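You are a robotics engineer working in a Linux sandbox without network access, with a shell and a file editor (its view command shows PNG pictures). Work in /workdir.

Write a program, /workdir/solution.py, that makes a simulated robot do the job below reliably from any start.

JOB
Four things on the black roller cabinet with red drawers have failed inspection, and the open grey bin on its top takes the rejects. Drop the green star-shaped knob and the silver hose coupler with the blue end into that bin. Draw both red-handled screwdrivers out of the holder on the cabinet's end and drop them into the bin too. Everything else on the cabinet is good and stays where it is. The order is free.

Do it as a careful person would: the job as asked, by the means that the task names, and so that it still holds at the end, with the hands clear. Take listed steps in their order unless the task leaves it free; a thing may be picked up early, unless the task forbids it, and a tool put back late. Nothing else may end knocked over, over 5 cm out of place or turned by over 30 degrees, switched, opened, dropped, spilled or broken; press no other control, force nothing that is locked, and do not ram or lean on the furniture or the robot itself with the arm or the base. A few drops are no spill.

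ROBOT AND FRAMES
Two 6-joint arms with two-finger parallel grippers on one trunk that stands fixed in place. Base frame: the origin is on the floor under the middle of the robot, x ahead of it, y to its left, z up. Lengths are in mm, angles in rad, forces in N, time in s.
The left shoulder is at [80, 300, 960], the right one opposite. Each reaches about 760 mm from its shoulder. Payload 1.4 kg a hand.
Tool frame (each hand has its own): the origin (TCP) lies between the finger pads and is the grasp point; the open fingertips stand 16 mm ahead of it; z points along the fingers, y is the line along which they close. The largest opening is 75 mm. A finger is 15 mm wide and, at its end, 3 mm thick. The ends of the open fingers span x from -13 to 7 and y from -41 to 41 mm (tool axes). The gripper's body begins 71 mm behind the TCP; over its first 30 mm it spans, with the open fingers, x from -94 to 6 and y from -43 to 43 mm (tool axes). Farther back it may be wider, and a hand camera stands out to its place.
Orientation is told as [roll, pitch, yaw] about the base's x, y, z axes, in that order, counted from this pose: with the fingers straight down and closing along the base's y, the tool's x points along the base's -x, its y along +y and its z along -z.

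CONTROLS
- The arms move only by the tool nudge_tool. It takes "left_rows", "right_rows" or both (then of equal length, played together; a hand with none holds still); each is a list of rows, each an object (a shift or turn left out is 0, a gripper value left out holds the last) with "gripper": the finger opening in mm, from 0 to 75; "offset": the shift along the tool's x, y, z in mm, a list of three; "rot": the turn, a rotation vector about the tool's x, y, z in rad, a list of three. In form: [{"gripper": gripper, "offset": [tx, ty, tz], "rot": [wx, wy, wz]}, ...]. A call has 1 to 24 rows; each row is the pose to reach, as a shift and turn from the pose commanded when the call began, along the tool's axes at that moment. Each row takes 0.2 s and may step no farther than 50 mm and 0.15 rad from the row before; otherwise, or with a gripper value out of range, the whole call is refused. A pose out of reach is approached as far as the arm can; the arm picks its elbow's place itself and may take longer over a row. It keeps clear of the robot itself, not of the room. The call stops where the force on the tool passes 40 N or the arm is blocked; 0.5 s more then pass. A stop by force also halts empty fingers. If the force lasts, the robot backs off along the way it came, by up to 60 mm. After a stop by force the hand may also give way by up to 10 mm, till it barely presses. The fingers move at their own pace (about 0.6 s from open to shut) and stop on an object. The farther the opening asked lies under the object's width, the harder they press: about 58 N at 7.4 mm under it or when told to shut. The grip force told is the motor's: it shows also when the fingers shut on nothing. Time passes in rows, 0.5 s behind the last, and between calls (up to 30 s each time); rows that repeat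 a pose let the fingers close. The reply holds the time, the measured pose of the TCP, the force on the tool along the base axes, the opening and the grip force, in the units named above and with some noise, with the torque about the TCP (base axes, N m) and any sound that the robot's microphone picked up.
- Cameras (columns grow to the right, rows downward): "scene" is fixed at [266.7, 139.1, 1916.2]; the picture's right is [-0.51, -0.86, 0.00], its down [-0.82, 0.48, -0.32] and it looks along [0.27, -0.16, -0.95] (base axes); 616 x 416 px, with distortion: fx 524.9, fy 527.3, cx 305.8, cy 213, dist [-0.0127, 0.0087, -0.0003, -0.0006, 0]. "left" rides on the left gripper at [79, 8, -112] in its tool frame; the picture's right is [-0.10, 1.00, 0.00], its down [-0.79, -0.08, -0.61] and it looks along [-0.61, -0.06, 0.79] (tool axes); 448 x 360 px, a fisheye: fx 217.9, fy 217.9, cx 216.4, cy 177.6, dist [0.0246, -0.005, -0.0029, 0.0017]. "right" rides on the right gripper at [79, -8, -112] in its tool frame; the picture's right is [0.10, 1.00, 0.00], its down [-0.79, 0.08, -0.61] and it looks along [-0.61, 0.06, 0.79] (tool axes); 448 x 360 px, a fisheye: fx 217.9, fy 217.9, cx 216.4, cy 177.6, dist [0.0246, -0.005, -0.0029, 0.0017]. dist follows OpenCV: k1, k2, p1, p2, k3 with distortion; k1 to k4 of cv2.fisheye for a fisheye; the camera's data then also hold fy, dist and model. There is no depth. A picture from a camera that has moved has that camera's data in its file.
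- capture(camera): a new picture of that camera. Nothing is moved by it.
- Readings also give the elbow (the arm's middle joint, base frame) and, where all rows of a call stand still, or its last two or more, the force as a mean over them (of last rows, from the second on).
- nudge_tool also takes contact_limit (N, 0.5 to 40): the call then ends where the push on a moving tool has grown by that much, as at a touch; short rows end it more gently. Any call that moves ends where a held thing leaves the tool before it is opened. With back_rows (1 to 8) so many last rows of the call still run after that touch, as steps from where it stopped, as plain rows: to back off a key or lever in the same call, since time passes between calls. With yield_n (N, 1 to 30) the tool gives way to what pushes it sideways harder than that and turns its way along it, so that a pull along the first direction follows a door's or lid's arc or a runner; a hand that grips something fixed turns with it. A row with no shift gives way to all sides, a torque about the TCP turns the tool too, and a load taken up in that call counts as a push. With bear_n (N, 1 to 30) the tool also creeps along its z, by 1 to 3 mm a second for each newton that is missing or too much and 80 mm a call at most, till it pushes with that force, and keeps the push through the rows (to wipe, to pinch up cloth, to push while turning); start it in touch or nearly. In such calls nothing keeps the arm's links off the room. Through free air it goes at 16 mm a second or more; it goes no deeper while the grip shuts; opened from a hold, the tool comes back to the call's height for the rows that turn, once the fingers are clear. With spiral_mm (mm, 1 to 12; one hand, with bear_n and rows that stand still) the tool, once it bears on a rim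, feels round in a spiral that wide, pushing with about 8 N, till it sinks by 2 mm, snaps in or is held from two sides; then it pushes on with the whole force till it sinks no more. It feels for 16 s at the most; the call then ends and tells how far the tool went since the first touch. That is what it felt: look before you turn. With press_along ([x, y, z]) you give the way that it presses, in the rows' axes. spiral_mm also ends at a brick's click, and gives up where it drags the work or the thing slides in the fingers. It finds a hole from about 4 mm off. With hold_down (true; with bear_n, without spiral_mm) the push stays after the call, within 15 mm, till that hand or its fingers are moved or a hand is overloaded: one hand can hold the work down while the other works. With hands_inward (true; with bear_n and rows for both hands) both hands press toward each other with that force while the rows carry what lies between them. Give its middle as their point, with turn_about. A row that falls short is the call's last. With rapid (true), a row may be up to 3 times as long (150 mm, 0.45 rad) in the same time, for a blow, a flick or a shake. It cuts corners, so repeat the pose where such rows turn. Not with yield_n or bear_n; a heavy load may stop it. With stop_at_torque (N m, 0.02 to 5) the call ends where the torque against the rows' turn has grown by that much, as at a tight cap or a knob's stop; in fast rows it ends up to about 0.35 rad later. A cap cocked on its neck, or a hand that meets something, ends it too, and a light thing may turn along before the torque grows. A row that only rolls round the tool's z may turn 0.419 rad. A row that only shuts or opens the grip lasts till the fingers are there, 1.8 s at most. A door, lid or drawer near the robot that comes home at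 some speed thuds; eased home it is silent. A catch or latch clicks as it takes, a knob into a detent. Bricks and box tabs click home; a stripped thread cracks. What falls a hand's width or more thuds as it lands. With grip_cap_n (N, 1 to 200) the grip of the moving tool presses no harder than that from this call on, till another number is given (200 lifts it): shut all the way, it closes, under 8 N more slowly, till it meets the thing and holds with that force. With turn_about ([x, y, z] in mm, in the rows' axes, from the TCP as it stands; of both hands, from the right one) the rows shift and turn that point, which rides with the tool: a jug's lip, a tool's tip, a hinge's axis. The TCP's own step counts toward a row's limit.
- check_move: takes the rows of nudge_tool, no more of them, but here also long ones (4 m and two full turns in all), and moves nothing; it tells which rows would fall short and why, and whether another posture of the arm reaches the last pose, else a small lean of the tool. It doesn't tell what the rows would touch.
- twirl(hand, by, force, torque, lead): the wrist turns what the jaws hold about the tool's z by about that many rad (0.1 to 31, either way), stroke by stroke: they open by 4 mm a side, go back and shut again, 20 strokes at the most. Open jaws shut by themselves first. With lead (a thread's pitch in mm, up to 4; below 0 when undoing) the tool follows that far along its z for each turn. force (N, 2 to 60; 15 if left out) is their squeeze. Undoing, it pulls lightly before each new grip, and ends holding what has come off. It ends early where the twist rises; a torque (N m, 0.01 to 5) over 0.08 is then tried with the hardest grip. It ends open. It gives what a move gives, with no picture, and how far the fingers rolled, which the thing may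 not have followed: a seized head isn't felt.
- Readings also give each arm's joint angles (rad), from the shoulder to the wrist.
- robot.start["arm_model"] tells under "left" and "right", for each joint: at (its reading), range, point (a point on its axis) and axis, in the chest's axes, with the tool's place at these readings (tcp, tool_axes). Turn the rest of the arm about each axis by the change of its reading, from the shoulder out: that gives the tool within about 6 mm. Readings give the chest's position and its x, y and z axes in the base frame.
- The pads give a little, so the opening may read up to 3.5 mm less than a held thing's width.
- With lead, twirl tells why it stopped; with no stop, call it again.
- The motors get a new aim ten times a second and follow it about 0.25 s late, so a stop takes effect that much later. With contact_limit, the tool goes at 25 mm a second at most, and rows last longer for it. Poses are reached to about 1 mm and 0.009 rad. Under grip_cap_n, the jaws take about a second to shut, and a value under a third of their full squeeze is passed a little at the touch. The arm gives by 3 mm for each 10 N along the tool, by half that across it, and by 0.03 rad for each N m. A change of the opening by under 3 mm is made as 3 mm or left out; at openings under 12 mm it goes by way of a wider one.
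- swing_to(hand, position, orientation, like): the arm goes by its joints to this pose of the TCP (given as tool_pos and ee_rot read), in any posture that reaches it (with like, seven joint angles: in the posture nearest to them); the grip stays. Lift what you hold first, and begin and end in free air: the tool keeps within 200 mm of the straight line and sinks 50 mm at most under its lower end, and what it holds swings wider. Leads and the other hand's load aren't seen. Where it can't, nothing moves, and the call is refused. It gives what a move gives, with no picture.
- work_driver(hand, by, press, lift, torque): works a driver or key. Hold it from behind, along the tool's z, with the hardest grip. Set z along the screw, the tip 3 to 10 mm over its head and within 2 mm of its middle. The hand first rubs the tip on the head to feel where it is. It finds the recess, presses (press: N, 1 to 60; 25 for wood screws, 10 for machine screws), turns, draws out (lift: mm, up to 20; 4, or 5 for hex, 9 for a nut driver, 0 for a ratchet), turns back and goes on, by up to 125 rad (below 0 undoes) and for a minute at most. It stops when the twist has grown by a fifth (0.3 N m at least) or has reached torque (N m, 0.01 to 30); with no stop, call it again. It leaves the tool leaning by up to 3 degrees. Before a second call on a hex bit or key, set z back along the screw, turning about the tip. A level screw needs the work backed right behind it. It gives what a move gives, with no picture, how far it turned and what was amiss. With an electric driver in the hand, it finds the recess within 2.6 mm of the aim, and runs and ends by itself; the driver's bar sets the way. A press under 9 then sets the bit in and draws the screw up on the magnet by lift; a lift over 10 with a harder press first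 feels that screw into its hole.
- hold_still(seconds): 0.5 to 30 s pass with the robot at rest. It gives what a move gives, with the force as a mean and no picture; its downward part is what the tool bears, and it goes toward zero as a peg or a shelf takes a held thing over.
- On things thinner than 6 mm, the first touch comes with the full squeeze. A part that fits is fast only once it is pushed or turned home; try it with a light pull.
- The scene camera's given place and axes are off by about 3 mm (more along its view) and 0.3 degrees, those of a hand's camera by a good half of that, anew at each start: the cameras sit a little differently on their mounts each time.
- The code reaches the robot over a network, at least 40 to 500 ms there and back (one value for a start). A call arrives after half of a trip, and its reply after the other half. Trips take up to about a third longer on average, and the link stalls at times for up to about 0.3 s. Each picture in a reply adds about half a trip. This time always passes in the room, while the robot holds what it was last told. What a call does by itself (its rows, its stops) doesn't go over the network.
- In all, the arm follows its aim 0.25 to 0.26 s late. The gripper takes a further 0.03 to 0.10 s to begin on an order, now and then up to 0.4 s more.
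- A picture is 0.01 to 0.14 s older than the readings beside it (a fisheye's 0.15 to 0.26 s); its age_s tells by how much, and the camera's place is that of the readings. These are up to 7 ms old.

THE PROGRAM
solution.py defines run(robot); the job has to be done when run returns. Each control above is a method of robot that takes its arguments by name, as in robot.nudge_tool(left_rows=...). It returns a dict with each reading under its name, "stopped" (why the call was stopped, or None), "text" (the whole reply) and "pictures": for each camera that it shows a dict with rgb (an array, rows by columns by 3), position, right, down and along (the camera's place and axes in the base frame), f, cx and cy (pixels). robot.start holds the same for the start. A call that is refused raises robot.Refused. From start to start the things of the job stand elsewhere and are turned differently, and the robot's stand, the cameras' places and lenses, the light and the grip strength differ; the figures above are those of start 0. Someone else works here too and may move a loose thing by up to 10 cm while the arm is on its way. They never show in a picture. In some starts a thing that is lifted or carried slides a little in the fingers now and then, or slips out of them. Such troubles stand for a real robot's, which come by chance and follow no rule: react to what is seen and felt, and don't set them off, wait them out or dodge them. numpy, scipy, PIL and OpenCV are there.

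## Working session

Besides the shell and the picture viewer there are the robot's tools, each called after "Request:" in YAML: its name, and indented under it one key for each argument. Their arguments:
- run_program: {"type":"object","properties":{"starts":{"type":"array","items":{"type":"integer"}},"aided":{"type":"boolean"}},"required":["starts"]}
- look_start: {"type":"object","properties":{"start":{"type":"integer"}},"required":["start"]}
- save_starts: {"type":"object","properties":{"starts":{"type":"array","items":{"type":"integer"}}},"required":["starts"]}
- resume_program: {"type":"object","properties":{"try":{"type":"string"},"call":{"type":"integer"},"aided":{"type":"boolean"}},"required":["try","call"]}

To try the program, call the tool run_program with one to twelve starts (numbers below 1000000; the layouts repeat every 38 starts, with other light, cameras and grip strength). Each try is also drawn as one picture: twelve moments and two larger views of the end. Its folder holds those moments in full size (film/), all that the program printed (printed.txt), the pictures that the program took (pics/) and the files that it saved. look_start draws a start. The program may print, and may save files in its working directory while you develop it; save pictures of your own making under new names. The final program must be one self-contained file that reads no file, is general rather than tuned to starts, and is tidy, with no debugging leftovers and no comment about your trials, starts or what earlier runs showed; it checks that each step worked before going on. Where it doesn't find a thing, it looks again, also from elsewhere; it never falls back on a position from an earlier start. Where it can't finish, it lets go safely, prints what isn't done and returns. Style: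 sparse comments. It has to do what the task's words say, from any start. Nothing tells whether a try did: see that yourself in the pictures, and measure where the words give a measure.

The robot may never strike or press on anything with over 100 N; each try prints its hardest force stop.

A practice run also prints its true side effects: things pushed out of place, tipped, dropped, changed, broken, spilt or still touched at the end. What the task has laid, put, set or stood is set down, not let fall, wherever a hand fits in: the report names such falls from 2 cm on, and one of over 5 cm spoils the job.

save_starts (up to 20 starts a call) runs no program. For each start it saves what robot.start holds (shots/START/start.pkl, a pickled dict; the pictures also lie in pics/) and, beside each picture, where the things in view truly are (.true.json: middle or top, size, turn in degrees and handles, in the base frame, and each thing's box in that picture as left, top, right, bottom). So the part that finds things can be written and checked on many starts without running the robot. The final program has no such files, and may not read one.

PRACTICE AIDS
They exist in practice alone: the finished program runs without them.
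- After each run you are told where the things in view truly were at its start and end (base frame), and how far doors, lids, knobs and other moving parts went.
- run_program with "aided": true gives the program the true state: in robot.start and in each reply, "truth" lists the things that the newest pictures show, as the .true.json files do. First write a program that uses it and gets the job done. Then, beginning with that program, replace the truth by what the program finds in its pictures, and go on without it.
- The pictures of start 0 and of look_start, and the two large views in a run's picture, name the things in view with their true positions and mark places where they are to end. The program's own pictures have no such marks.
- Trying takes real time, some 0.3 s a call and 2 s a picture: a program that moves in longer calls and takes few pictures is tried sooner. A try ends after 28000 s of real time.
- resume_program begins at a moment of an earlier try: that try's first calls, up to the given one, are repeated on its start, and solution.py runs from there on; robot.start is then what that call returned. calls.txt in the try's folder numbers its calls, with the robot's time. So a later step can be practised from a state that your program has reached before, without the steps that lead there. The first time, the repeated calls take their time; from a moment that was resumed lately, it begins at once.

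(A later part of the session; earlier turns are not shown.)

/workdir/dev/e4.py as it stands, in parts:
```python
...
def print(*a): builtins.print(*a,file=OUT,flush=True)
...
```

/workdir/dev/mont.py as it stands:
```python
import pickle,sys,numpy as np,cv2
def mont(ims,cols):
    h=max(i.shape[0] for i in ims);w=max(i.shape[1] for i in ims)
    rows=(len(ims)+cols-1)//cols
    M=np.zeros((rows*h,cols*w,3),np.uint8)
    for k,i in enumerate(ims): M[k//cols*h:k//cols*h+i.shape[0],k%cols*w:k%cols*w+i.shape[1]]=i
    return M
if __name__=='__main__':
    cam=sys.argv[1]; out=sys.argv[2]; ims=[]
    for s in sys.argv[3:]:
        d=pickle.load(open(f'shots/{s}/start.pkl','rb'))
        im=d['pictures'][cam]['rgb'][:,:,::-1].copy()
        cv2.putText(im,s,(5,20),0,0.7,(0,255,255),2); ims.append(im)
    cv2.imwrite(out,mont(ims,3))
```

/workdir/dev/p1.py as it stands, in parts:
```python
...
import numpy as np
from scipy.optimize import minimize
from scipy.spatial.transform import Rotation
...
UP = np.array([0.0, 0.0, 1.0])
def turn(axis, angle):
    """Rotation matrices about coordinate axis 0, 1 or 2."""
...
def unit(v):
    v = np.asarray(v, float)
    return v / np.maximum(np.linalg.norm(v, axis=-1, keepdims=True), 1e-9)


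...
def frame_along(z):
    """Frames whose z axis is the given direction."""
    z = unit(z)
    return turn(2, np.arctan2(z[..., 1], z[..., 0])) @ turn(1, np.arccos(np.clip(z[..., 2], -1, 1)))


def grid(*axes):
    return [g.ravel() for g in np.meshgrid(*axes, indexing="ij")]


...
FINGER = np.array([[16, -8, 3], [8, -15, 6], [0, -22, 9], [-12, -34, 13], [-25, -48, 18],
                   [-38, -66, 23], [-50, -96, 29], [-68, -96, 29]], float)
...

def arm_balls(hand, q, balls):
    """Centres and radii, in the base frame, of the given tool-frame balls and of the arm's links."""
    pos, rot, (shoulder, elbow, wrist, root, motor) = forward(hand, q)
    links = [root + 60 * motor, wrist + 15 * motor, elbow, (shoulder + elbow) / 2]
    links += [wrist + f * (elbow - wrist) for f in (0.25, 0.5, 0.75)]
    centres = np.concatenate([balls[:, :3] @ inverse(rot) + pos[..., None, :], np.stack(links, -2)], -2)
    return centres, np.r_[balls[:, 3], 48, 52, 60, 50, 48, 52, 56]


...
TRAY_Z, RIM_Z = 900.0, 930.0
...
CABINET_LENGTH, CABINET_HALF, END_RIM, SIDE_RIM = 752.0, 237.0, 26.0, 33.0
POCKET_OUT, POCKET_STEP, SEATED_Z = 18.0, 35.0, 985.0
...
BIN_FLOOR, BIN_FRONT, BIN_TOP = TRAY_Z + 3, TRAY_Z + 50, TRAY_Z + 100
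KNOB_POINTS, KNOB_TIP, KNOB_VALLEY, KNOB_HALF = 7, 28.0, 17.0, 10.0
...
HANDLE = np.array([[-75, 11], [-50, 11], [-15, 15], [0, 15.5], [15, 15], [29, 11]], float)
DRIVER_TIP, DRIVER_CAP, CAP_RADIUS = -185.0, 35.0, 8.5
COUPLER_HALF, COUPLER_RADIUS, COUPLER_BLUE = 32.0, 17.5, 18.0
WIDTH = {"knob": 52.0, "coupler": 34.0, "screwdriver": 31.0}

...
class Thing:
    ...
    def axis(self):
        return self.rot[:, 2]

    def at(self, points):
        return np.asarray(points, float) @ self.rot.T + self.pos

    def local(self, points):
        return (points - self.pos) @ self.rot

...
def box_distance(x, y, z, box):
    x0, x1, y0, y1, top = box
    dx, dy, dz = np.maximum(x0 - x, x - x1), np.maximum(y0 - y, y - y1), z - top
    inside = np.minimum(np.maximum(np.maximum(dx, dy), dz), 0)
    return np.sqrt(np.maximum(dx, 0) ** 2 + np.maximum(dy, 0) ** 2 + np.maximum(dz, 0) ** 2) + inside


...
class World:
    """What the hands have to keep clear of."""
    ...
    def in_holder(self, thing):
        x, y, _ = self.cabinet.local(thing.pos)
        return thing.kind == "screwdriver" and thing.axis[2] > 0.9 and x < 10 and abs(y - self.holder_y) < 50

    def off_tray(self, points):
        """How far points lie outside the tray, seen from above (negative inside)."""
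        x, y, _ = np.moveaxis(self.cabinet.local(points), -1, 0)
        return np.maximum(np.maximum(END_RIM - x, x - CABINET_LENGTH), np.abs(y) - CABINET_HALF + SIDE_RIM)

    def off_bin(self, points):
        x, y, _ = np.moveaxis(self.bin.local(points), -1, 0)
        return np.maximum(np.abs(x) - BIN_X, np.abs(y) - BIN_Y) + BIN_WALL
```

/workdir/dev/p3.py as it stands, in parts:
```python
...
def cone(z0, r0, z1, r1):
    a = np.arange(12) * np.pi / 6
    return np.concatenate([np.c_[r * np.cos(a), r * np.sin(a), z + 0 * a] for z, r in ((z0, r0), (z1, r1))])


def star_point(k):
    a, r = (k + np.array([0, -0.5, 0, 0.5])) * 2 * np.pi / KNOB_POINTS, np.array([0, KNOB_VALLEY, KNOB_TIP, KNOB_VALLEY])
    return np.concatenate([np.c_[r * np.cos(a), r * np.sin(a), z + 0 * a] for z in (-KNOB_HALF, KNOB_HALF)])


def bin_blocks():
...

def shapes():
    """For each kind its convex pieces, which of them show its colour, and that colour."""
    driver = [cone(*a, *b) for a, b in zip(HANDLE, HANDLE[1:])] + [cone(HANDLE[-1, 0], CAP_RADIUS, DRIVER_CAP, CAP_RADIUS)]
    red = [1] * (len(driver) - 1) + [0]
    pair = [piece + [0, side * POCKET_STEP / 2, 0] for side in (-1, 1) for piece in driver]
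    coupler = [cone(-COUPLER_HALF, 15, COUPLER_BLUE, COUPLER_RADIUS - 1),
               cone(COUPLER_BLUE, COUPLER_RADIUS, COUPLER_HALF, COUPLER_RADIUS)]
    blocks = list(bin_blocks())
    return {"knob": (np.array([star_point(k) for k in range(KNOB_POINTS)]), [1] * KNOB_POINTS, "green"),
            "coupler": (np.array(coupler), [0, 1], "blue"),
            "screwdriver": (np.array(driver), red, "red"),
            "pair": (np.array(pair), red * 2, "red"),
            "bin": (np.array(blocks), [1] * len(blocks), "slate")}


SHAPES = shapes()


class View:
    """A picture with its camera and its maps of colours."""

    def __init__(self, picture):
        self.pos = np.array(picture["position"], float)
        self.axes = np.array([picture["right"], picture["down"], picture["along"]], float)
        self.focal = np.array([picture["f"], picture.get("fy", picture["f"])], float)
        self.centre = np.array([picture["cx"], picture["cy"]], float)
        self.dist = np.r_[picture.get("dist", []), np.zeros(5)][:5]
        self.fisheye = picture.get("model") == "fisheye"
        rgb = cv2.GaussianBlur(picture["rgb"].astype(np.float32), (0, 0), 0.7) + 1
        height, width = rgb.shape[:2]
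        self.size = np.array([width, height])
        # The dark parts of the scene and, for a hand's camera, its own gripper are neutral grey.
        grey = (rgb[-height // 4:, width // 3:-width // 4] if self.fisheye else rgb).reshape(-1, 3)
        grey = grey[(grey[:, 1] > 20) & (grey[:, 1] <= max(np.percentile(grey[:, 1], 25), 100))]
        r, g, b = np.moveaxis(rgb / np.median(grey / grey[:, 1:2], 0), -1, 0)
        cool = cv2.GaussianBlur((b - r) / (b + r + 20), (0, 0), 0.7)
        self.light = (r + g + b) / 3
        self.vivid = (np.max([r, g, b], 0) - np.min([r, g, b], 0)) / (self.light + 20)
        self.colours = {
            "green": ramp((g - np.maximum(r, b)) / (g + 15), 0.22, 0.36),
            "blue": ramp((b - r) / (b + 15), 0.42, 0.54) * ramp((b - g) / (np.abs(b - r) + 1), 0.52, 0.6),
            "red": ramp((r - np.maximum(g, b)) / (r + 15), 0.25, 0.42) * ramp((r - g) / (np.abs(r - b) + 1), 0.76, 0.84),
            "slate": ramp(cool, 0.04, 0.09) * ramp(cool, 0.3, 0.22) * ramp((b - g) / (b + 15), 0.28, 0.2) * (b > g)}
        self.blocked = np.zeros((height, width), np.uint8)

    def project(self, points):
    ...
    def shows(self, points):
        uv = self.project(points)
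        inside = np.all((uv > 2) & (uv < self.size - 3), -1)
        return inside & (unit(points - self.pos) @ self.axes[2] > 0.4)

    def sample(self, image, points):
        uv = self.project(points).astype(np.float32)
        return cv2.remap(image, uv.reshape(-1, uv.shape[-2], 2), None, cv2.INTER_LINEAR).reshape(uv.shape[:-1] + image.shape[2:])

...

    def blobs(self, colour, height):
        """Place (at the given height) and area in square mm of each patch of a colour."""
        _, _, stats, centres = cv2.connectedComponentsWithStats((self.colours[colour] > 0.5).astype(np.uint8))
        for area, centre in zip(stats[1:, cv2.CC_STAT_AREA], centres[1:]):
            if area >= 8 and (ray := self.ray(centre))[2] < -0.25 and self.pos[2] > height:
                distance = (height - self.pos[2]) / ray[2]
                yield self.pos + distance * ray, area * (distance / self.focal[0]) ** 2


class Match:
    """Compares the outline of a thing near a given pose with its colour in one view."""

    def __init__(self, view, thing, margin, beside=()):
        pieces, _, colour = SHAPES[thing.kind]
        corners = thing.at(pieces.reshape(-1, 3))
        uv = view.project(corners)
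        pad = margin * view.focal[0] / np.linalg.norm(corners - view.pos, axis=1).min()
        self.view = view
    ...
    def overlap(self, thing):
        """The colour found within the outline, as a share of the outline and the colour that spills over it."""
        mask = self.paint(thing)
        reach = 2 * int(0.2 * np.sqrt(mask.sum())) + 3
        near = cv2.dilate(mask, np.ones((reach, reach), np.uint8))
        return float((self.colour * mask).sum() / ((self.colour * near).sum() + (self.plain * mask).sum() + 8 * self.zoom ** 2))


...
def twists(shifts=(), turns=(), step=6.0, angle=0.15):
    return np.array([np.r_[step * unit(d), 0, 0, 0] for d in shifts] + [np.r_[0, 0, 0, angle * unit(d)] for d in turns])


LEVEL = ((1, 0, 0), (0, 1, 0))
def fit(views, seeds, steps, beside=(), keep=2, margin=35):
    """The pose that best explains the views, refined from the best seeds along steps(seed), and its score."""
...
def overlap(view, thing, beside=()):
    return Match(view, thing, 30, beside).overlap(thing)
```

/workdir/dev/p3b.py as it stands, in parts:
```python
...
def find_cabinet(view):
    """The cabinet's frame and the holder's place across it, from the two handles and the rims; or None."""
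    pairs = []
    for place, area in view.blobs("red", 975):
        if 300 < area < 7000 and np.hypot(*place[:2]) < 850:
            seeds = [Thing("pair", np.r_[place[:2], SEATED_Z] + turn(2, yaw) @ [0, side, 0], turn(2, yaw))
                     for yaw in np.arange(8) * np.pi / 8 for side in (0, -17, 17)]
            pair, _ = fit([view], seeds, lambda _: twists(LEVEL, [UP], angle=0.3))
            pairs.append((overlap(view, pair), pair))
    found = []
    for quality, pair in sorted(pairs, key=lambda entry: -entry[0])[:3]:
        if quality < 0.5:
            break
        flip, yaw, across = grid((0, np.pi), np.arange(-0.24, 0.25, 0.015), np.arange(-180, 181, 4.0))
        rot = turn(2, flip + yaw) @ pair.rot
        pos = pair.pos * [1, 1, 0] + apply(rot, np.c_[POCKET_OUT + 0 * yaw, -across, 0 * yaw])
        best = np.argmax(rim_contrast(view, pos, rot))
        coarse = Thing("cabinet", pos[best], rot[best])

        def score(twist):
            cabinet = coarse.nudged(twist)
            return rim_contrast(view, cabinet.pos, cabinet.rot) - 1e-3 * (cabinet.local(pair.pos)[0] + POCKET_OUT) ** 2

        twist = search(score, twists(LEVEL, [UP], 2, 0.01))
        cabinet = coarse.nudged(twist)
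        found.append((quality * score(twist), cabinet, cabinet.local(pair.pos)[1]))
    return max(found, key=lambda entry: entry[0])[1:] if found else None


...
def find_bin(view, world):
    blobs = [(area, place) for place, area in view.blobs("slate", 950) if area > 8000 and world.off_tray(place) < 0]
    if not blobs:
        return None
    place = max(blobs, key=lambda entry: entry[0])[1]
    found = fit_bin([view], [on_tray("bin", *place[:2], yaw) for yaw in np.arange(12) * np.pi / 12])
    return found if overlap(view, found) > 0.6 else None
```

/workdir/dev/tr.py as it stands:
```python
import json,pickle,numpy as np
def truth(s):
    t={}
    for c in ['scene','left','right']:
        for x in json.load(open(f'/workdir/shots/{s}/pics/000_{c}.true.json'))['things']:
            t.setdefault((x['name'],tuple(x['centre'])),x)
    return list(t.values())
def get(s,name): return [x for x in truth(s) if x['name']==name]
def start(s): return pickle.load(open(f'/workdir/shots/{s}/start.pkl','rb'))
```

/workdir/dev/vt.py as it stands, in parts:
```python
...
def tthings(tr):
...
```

```bash
cd /workdir/dev && python3 - <<'E'
s=open('p1.py').read()
s=s.replace("from scipy.optimize import minimize","from scipy.optimize import least_squares, minimize")
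s=s.replace('''def arm_balls(''','''def hand_pieces(opening):
    """Convex pieces, in the tool frame, that hide the view of the hand's own camera."""
    fingers = [[(x, side * y, z) for z, low, thick in FINGER for x in (low, 7) for y in (opening / 2 - 2, opening / 2 + thick + 2)]
               for side in (-1, 1)]
    return [np.array(finger) for finger in fingers] + [np.stack(grid((-96, 8), (-60, 0, 60), (-66, -100)), -1)]


def arm_balls(''')
open('p1.py','w').write(s)

s=open('p3.py').read()
a=s.index("def shapes()");b=s.index("SHAPES = shapes()")
s=s[:a]+'''def shapes():
    """For each kind its convex pieces, which of them show its colour, and that colour."""
    driver = [cone(*a, *b) for a, b in zip(HANDLE, HANDLE[1:])] + [cone(HANDLE[-1, 0], CAP_RADIUS, DRIVER_CAP, CAP_RADIUS)]
    red = [1] * (len(driver) - 1) + [0]
    seated = np.maximum(driver, [-np.inf, -np.inf, RIM_Z - SEATED_Z])
    pair = np.concatenate([seated + [0, side * POCKET_STEP / 2, 0] for side in (-1, 1)])
    coupler = [cone(-COUPLER_HALF, 15, COUPLER_BLUE, COUPLER_RADIUS - 1),
               cone(COUPLER_BLUE, COUPLER_RADIUS, COUPLER_HALF, COUPLER_RADIUS)]
    blocks = list(bin_blocks())
    return {"knob": (np.array([star_point(k) for k in range(KNOB_POINTS)]), [1] * KNOB_POINTS, "green"),
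            "coupler": (np.array(coupler), [0, 1], "blue"),
            "screwdriver": (np.array(driver), red, "red"),
            "seated": (seated, red, "red"),
            "pair": (pair, red * 2, "red"),
            "bin": (np.array(blocks), [1] * len(blocks), "slate")}


'''+s[b:]
s=s.replace('''SHAPES = shapes()
''','''SHAPES = shapes()


def coloured_corners(thing):
    pieces, coloured, _ = SHAPES[thing.kind]
    return thing.at(pieces[np.flatnonzero(coloured)].reshape(-1, 3))
''')
s=s.replace("/ (r + 15), 0.25, 0.42)","/ (r + 8), 0.27, 0.44)")
a=s.index("    def blobs(");b=s.index("class Match")
s=s[:a]+'''    def on_level(self, ray, height):
        return self.pos + ray * (height - self.pos[2]) / ray[2]

    def blobs(self, colour, height):
        """Ray, place and area (both as if at the given height) of each patch of a colour."""
        _, _, stats, centres = cv2.connectedComponentsWithStats((self.colours[colour] > 0.5).astype(np.uint8))
        for area, centre in zip(stats[1:, cv2.CC_STAT_AREA], centres[1:]):
            if area >= 8 and (ray := self.ray(centre))[2] < -0.25 and self.pos[2] > height:
                place = self.on_level(ray, height)
                yield ray, place, area * np.sum((place - self.pos) ** 2) / self.focal[0] ** 2


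'''+s[b:]
open('p3.py','w').write(s)

s=open('p3b.py').read()
s=s.replace("for place, area in view.blobs(\"red\", 975)","for _, place, area in view.blobs(\"red\", 975)").replace("for place, area in view.blobs(\"slate\"","for _, place, area in view.blobs(\"slate\"")
s+='''

def find_clutter(view, world):
    """Boxes in the cabinet's frame round whatever else lies on its top, taken as half as high as long."""
    cell = 8
    x, y = np.meshgrid(np.arange(END_RIM + 14, CABINET_LENGTH, cell), np.arange(-184, 185, cell), indexing="ij")
    points = world.cabinet.at(np.stack([x, y, RIM_Z + 0 * x], -1))
    known = np.zeros(view.light.shape, np.uint8)
    for thing in world.things + [world.bin]:
        corners = thing.at(SHAPES[thing.kind][0].reshape(-1, 3))
        cv2.fillConvexPoly(known, cv2.convexHull(view.project(corners).astype(np.int32)), 1)
    free = view.sample(cv2.dilate(known, np.ones((13, 13), np.uint8)), points) == 0
    light, shown = view.sample(view.light, points), view.shows(points)
    odd = (view.sample(view.vivid, points) > 0.5) | (light > 1.9 * np.median(light[free & shown])) | ~shown
    count, labels = cv2.connectedComponents((odd & free).astype(np.uint8))
    boxes = []
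    for cells in (labels == label for label in range(1, count)):
        if cells.sum() >= 10:
            size = max(np.ptp(x[cells]), np.ptp(y[cells])) + cell
            boxes.append((x[cells].min() - cell, x[cells].max() + cell, y[cells].min() - cell, y[cells].max() + cell,
                          TRAY_Z + min(0.55 * size, 150)))
    return boxes


def find_seated(view, world):
    """The screwdrivers that stand in the holder."""
    seeds = [Thing(kind, world.cabinet.at([-POCKET_OUT, world.holder_y + side * POCKET_STEP / 2, SEATED_Z]), world.cabinet.rot)
             for kind, side in (("pair", 0), ("seated", -1), ("seated", 1))]
    if not view.shows(seeds[0].pos):
        return []
    best, _ = max((fit([view], [seed], lambda _: twists(LEVEL, step=3)) for seed in seeds), key=lambda entry: entry[1])
    if overlap(view, best) < 0.5 or min(np.linalg.norm(best.pos - seed.pos) for seed in seeds) > 15:
        return []
    sides = (-1, 1) if best.kind == "pair" else (0,)
    return [Thing("screwdriver", best.at([0, side * POCKET_STEP / 2, 0]), best.rot) for side in sides]


def resting_poses(kind):
    """The ways in which a thing can rest on the tray, as orientations with the height of its origin."""
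    lying = turn(2, np.arange(16) * np.pi / 8) @ turn(1, np.pi / 2)
    if kind == "knob":
        return ([(turn(2, yaw), TRAY_Z + KNOB_HALF) for yaw in (0, 0.3, 0.6)]
                + [(rot @ turn(2, np.pi / KNOB_POINTS), TRAY_Z + 25) for rot in lying[:8]])
    ends = [(rot, TRAY_Z + COUPLER_HALF) for rot in (np.eye(3), turn(0, np.pi))] if kind == "coupler" else []
    return ends + [(rot, TRAY_Z + WIDTH[kind] / 2) for rot in lying]


def on_ray(view, ray, kind, rot, height):
    """The thing, so turned and so high, with the middle of its colour on the ray."""
    middle = coloured_corners(Thing(kind, np.zeros(3), rot)).mean(0)
    return Thing(kind, view.on_level(ray, height + middle[2]) - middle, rot)


def fit_resting(views, ray, kind, beside=()):
    seeds = [on_ray(views[0], ray, kind, *pose) for pose in resting_poses(kind)]
    return fit(views, seeds, lambda _: twists(LEVEL, [UP], angle=0.2), beside, keep=4, margin=80 if kind == "screwdriver" else 40)


def fit_any_pose(views, thing, beside):
    """The pose of a thing seen from several sides, be it resting on the tray or leaning on something."""
    first = views[0]
    ray = unit(coloured_corners(thing).mean(0) - first.pos)
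    resting, resting_score = fit_resting(views, ray, thing.kind, beside)
    seeds = [resting] + [on_ray(first, ray, thing.kind, rot, height) for height in np.arange(TRAY_Z + 20, BIN_TOP + 30, 16)
                         for rot in Rotation.random(120, 0).as_matrix()]

    def steps(seed):
        return twists(np.eye(3), seed.rot.T if seed.kind == "knob" else seed.rot.T[:2], angle=0.25)

    free, free_score = fit(views, seeds, steps, beside, keep=6, margin=110)
    return free if free_score > 1.12 * resting_score else resting


def find_loose(view, world, kind):
    """Things of a kind that lie outside the bin, and how much of their colour shows inside it."""
    found = find_seated(view, world) if kind == "screwdriver" else []
    binned = 0.0
    for ray, place, area in sorted(view.blobs(SHAPES[kind][2], TRAY_Z + 20), key=lambda blob: -blob[2]):
        x, y, _ = world.cabinet.local(place)
        if world.off_bin(view.on_level(ray, BIN_FRONT)) < 0:
            binned += area
        elif 0.06 < area / FACE[kind] < 2.5 and world.off_tray(place) < 28 and len(found) < WANTED[kind]:
            if kind == "screwdriver" and any(box_distance(x, y, TRAY_Z, box) < 0 for box in world.clutter):
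                continue
            thing, _ = fit_resting([view], ray, kind, found)
            if overlap(view, thing, found) > (0.45 if kind == "screwdriver" else 0.15):
                found.append(thing)
    return found, binned / FACE[kind]


def landmarks(world):
    """The outlines to expect in a picture, each with the things that it stands for."""
    seated = [thing for thing in world.things if world.in_holder(thing)]
    marks = [(thing, [thing]) for thing in world.things + [world.bin] if thing not in seated]
    if seated:
        middle = np.mean([thing.pos for thing in seated], 0)
        marks.append((Thing("pair" if len(seated) == 2 else "seated", middle, seated[0].rot), seated))
    return marks


def sight(view, mark):
    """The shift across the line of sight that lays an outline on its picture, and how well it then fits."""
    point = coloured_corners(mark).mean(0)
    if not view.shows(point):
        return np.zeros(3), 0.0
    across = frame_along(point - view.pos).T[:2]
    offsets = np.stack(grid(*[sorted(np.arange(-36, 37, 12), key=abs)] * 2), -1) @ across
    seen, _ = fit([view], [replace(mark, pos=mark.pos + offset) for offset in offsets], lambda _: twists(across), keep=1, margin=50)
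    return seen.pos - mark.pos, overlap(view, seen)
'''
open('p3b.py','w').write(s)
s=open('p1.py').read()
s=s.replace('''WIDTH = {"knob": 52.0, "coupler": 34.0, "screwdriver": 31.0}''','''WANTED = {"screwdriver": 2, "coupler": 1, "knob": 1}
WIDTH = {"screwdriver": 31.0, "coupler": 34.0, "knob": 52.0}
# The area of a thing's colour, seen from above.
FACE = {"screwdriver": 2700.0, "coupler": 1000.0, "knob": 1500.0}''')
open('p1.py','w').write(s)
E
cat > t14.py <<'E'
from vt import *
def desc(t): return f'{t.kind[:2]} {t.pos} ax{t.axis}'
ims=[]
for f in sorted(glob.glob('../runs/00[56]*/log.pkl')):
    print(f);W=None
    L=pickle.load(open(f,'rb'))
    for k,c,p,r in L:
        if c!='scene' or min(r['left_tool_pos'][1],-r['right_tool_pos'][1])<430: continue
        v=View(p);t0=time.time()
        if W is None: c,hy=find_cabinet(v);W=World(c,None,hy)
        W.bin=find_bin(v,W);R={kind:find_loose(v,W,kind) for kind in WANTED};W.things=sum([x[0] for x in R.values()],[])
        if not W.clutter:
            W.clutter=find_clutter(v,W);print('  clutter',np.array(W.clutter).astype(int).tolist())
        T=tthings(r['truth'])
        err=lambda t:min([(t.pos-u.pos) for u in T if u.kind==t.kind]+[np.ones(3)*999],key=np.linalg.norm)
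        print(' ',k,'bin',err(W.bin)[:2],'binned',[round(float(x[1]),2) for x in R.values()],*[f'{t.kind[:2]}{err(t)}'+('' if t.axis[2]>.99 else f' ax{t.axis}') for t in W.things],f'{time.time()-t0:.1f}s')
E
python3 t14.py
```

```text
../runs/005_start0/log.pkl
  clutter [[352, 496, -176, 40, 1014], [584, 752, -192, 192, 1050]]
  5 bin [ 2.1 -0.7] binned [0.0, 0.0, 0.0] sc[-1.5 -0.7  0. ] sc[-1.7 -1.   0. ] co[1.1 0.1 0. ] kn[ 0.4 -0.8  0. ] 0.6s
  40 bin [ 1.3 -0.2] binned [0.97, 0.0, 0.0] sc[-3.6 -1.8  0. ] co[ 1.1 -0.2  0. ] kn[ 0.4 -0.8  0. ] 0.1s
  68 bin [ 1.4 -0.1] binned [1.69, 0.0, 0.0] co[ 1.  -0.1  0. ] kn[ 0.4 -0.8  0. ] 0.1s
  94 bin [1.6 0.2] binned [1.69, 0.0, 0.0] co[ 1.1 -1.3 -0. ] kn[ 0.5 -0.8  0. ] 0.1s
  120 bin [ 1.5 -0.1] binned [1.7, 1.19, 0.0] kn[ 0.4 -0.8  0. ] 0.1s
  149 bin [ 1.5 -0.3] binned [1.74, 1.18, 1.33] 0.1s
../runs/006_start16/log.pkl
  clutter [[360, 488, -104, 32, 970], [392, 496, -168, -64, 952], [576, 752, -112, 112, 1018], [600, 752, -192, -96, 979], [624, 752, 120, 192, 966]]
  5 bin [ 1.1 -1.6] binned [0.0, 0.0, 0.0] sc[ 2.9 -2.4  0. ] sc[ 2.7 -2.6  0. ] co[ 1.3 -1.   0. ] kn[ 1.3 -2.9  0. ] 0.5s
  39 bin [ 2.3 -0.7] binned [0.97, 0.0, 0.0] sc[-0.1 -5.1  0. ] co[ 1.4 -1.   0. ] kn[ 1.4 -2.9  0. ] 0.1s
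  64 bin [ 2.9 -1.3] binned [2.01, 0.0, 0.0] co[ 1.4 -1.2  0. ] kn[ 1.4 -2.9  0. ] 0.1s
  92 bin [ 3.2 -0.6] binned [2.04, 0.38, 0.0] kn[ 1.4 -3.   0. ] 0.1s
  120 bin [ 2.  -1.3] binned [2.05, 0.37, 0.9] 0.1s
../runs/006_start21/log.pkl
  clutter [[376, 496, -176, -64, 961], [384, 504, -88, 32, 961], [576, 752, -192, 104, 1050], [632, 752, 120, 192, 961]]
  5 bin [5.5 1.6] binned [0.0, 0.0, 0.0] sc[4.6 2.7 0. ] sc[4.4 2.4 0. ] co[3.4 5.1 0. ] kn[3.7 5.7 0. ] 0.6s
  36 bin [5.2 1.7] binned [0.97, 0.0, 0.0] sc[2.6 0.4 0. ] co[3.2 5.1 0. ] kn[3.4 6.  0. ] 0.1s
  61 bin [5.6 1.7] binned [1.95, 0.0, 0.0] co[3.1 4.6 0. ] kn[3.5 5.8 0. ] 0.1s
  66 bin [4.6 2.5] binned [1.96, 0.0, 0.0] co[3.1 4.8 0. ] kn[2.9 6.1 0. ] 0.1s
  93 bin [5.4 2.5] binned [1.96, 0.0, 0.0] co[3.1 4.6 0. ] kn[3.4 5.2 0. ] 0.1s
  121 bin [5.6 1.7] binned [1.24, 0.0, 1.29] co[3.1 4.8 0. ] 0.1s
  146 bin [5.3 1.7] binned [1.21, 0.46, 1.3] 0.1s
../runs/006_start27/log.pkl
  clutter [[368, 496, -104, 40, 974], [392, 496, -168, -64, 952], [576, 744, -120, 104, 1018], [608, 752, -192, -144, 974], [616, 688, -160, -128, 935], [624, 752, 120, 192, 966]]
  5 bin [-0.3 -4. ] binned [0.0, 0.0, 0.0] sc[-3.6 -4.2  0. ] sc[-3.8 -4.5  0. ] co[-2.1 -2.4  0. ] kn[-1.1 -3.5  0. ] 0.5s
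  38 bin [ 0.1 -4. ] binned [0.9, 0.0, 0.0] sc[-5.1 -5.6  0. ] co[-2.4 -2.7  0. ] kn[-1.4 -3.5  0. ] 0.1s
  66 bin [-0.5 -4. ] binned [1.66, 0.0, 0.0] co[-2.1 -2.5  0. ] kn[-0.9 -3.7  0. ] 0.1s
  84 bin [-0.4 -3.9] binned [1.66, 0.0, 0.0] co[-1.4 -4.3  0. ] ax[0.6 0.8 0. ] kn[-1.2 -4.   0. ] 0.1s
  112 bin [-0.3 -4. ] binned [0.94, 0.5, 0.0] kn[-1.2 -3.4  0. ] 0.1s
  140 bin [-0.4 -3.9] binned [0.93, 0.52, 0.93] 0.1s
../runs/006_start4/log.pkl
  clutter [[352, 496, -104, 40, 974], [392, 496, -176, -64, 957], [568, 752, -24, 192, 1014], [608, 752, -176, -16, 983], [680, 752, -192, -168, 935]]
  5 bin [8.4 1.2] binned [0.0, 0.0, 0.0] sc[ 9.2 -0.7  0. ] sc[ 9.3 -0.7  0. ] co[6.8 1.  0. ] kn[6.7 1.9 0. ] 0.6s
  37 bin [9.9 1.3] binned [0.91, 0.0, 0.0] sc[9.4 0.1 0. ] co[6.7 1.  0. ] kn[7.  1.5 0. ] 0.1s
  63 bin [7.9 1.6] binned [1.93, 0.0, 0.0] co[6.7 0.8 0. ] kn[7.5 1.8 0. ] 0.1s
  88 bin [9.6 1.8] binned [1.89, 0.53, 0.0] kn[6.9 2.1 0. ] 0.1s
  113 bin [8.1 1.3] binned [1.64, 0.51, 1.31] 0.1s
../runs/006_start5/log.pkl
  clutter [[360, 496, -176, 32, 1010], [576, 752, -192, 112, 1050], [632, 752, 120, 192, 961]]
  5 bin [3.9 3. ] binned [0.0, 0.0, 0.0] sc[1.5 3.1 0. ] sc[1.1 3.  0. ] co[3.1 2.5 0. ] kn[2.5 4.1 0. ] 0.5s
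  38 bin [3.7 2.9] binned [0.63, 0.0, 0.0] sc[-1.1  0.6  0. ] co[3.2 2.5 0. ] kn[2.5 4.1 0. ] 0.1s
  68 bin [3.6 4.1] binned [1.48, 0.0, 0.0] co[3.1 2.2 0. ] kn[2.5 4.2 0. ] 0.1s
  96 bin [4.  3.5] binned [1.49, 0.7, 0.0] kn[2.5 4.2 0. ] 0.1s
  121 bin [3.8 3.6] binned [1.49, 0.69, 0.0] kn[2.6 4.7 0. ] 0.1s
  149 bin [3.5 3.7] binned [1.03, 0.63, 1.27] 0.1s
../runs/006_start9/log.pkl
  clutter [[360, 496, -104, 40, 974], [392, 496, -168, -64, 952], [576, 752, -32, 88, 992], [608, 688, -184, -136, 939], [624, 752, 120, 192, 966], [664, 752, -176, -24, 979]]
  5 bin [-1.8  0. ] binned [0.0, 0.0, 0.0] sc[-1.7 -1.6  0. ] sc[-1.  -0.8  0. ] co[-2.  -0.8  0. ] kn[-1.2  0.6  0. ] 0.6s
  36 bin [-0.9  0.1] binned [0.68, 0.0, 0.0] sc[-1.2 -1.2  0. ] co[-2.1 -0.9  0. ] kn[-1.1  0.6  0. ] 0.1s
  64 bin [-1.5  0.2] binned [1.12, 0.0, 0.0] co[-2.  -0.7  0. ] kn[-1.2  0.7  0. ] 0.1s
  69 bin [-2.1  0.6] binned [1.11, 0.0, 0.0] co[-2.2 -0.2  0. ] kn[-1.2  0.7  0. ] 0.1s
  97 bin [-1.4  0.3] binned [1.18, 0.51, 0.0] kn[-1.1  0.6  0. ] 0.1s
  125 bin [-1.5  0.2] binned [1.16, 0.49, 1.0] sc[ 463.2 -210.9  -97.5] ax[ 0.8 -0.6  0. ] 0.1s
```

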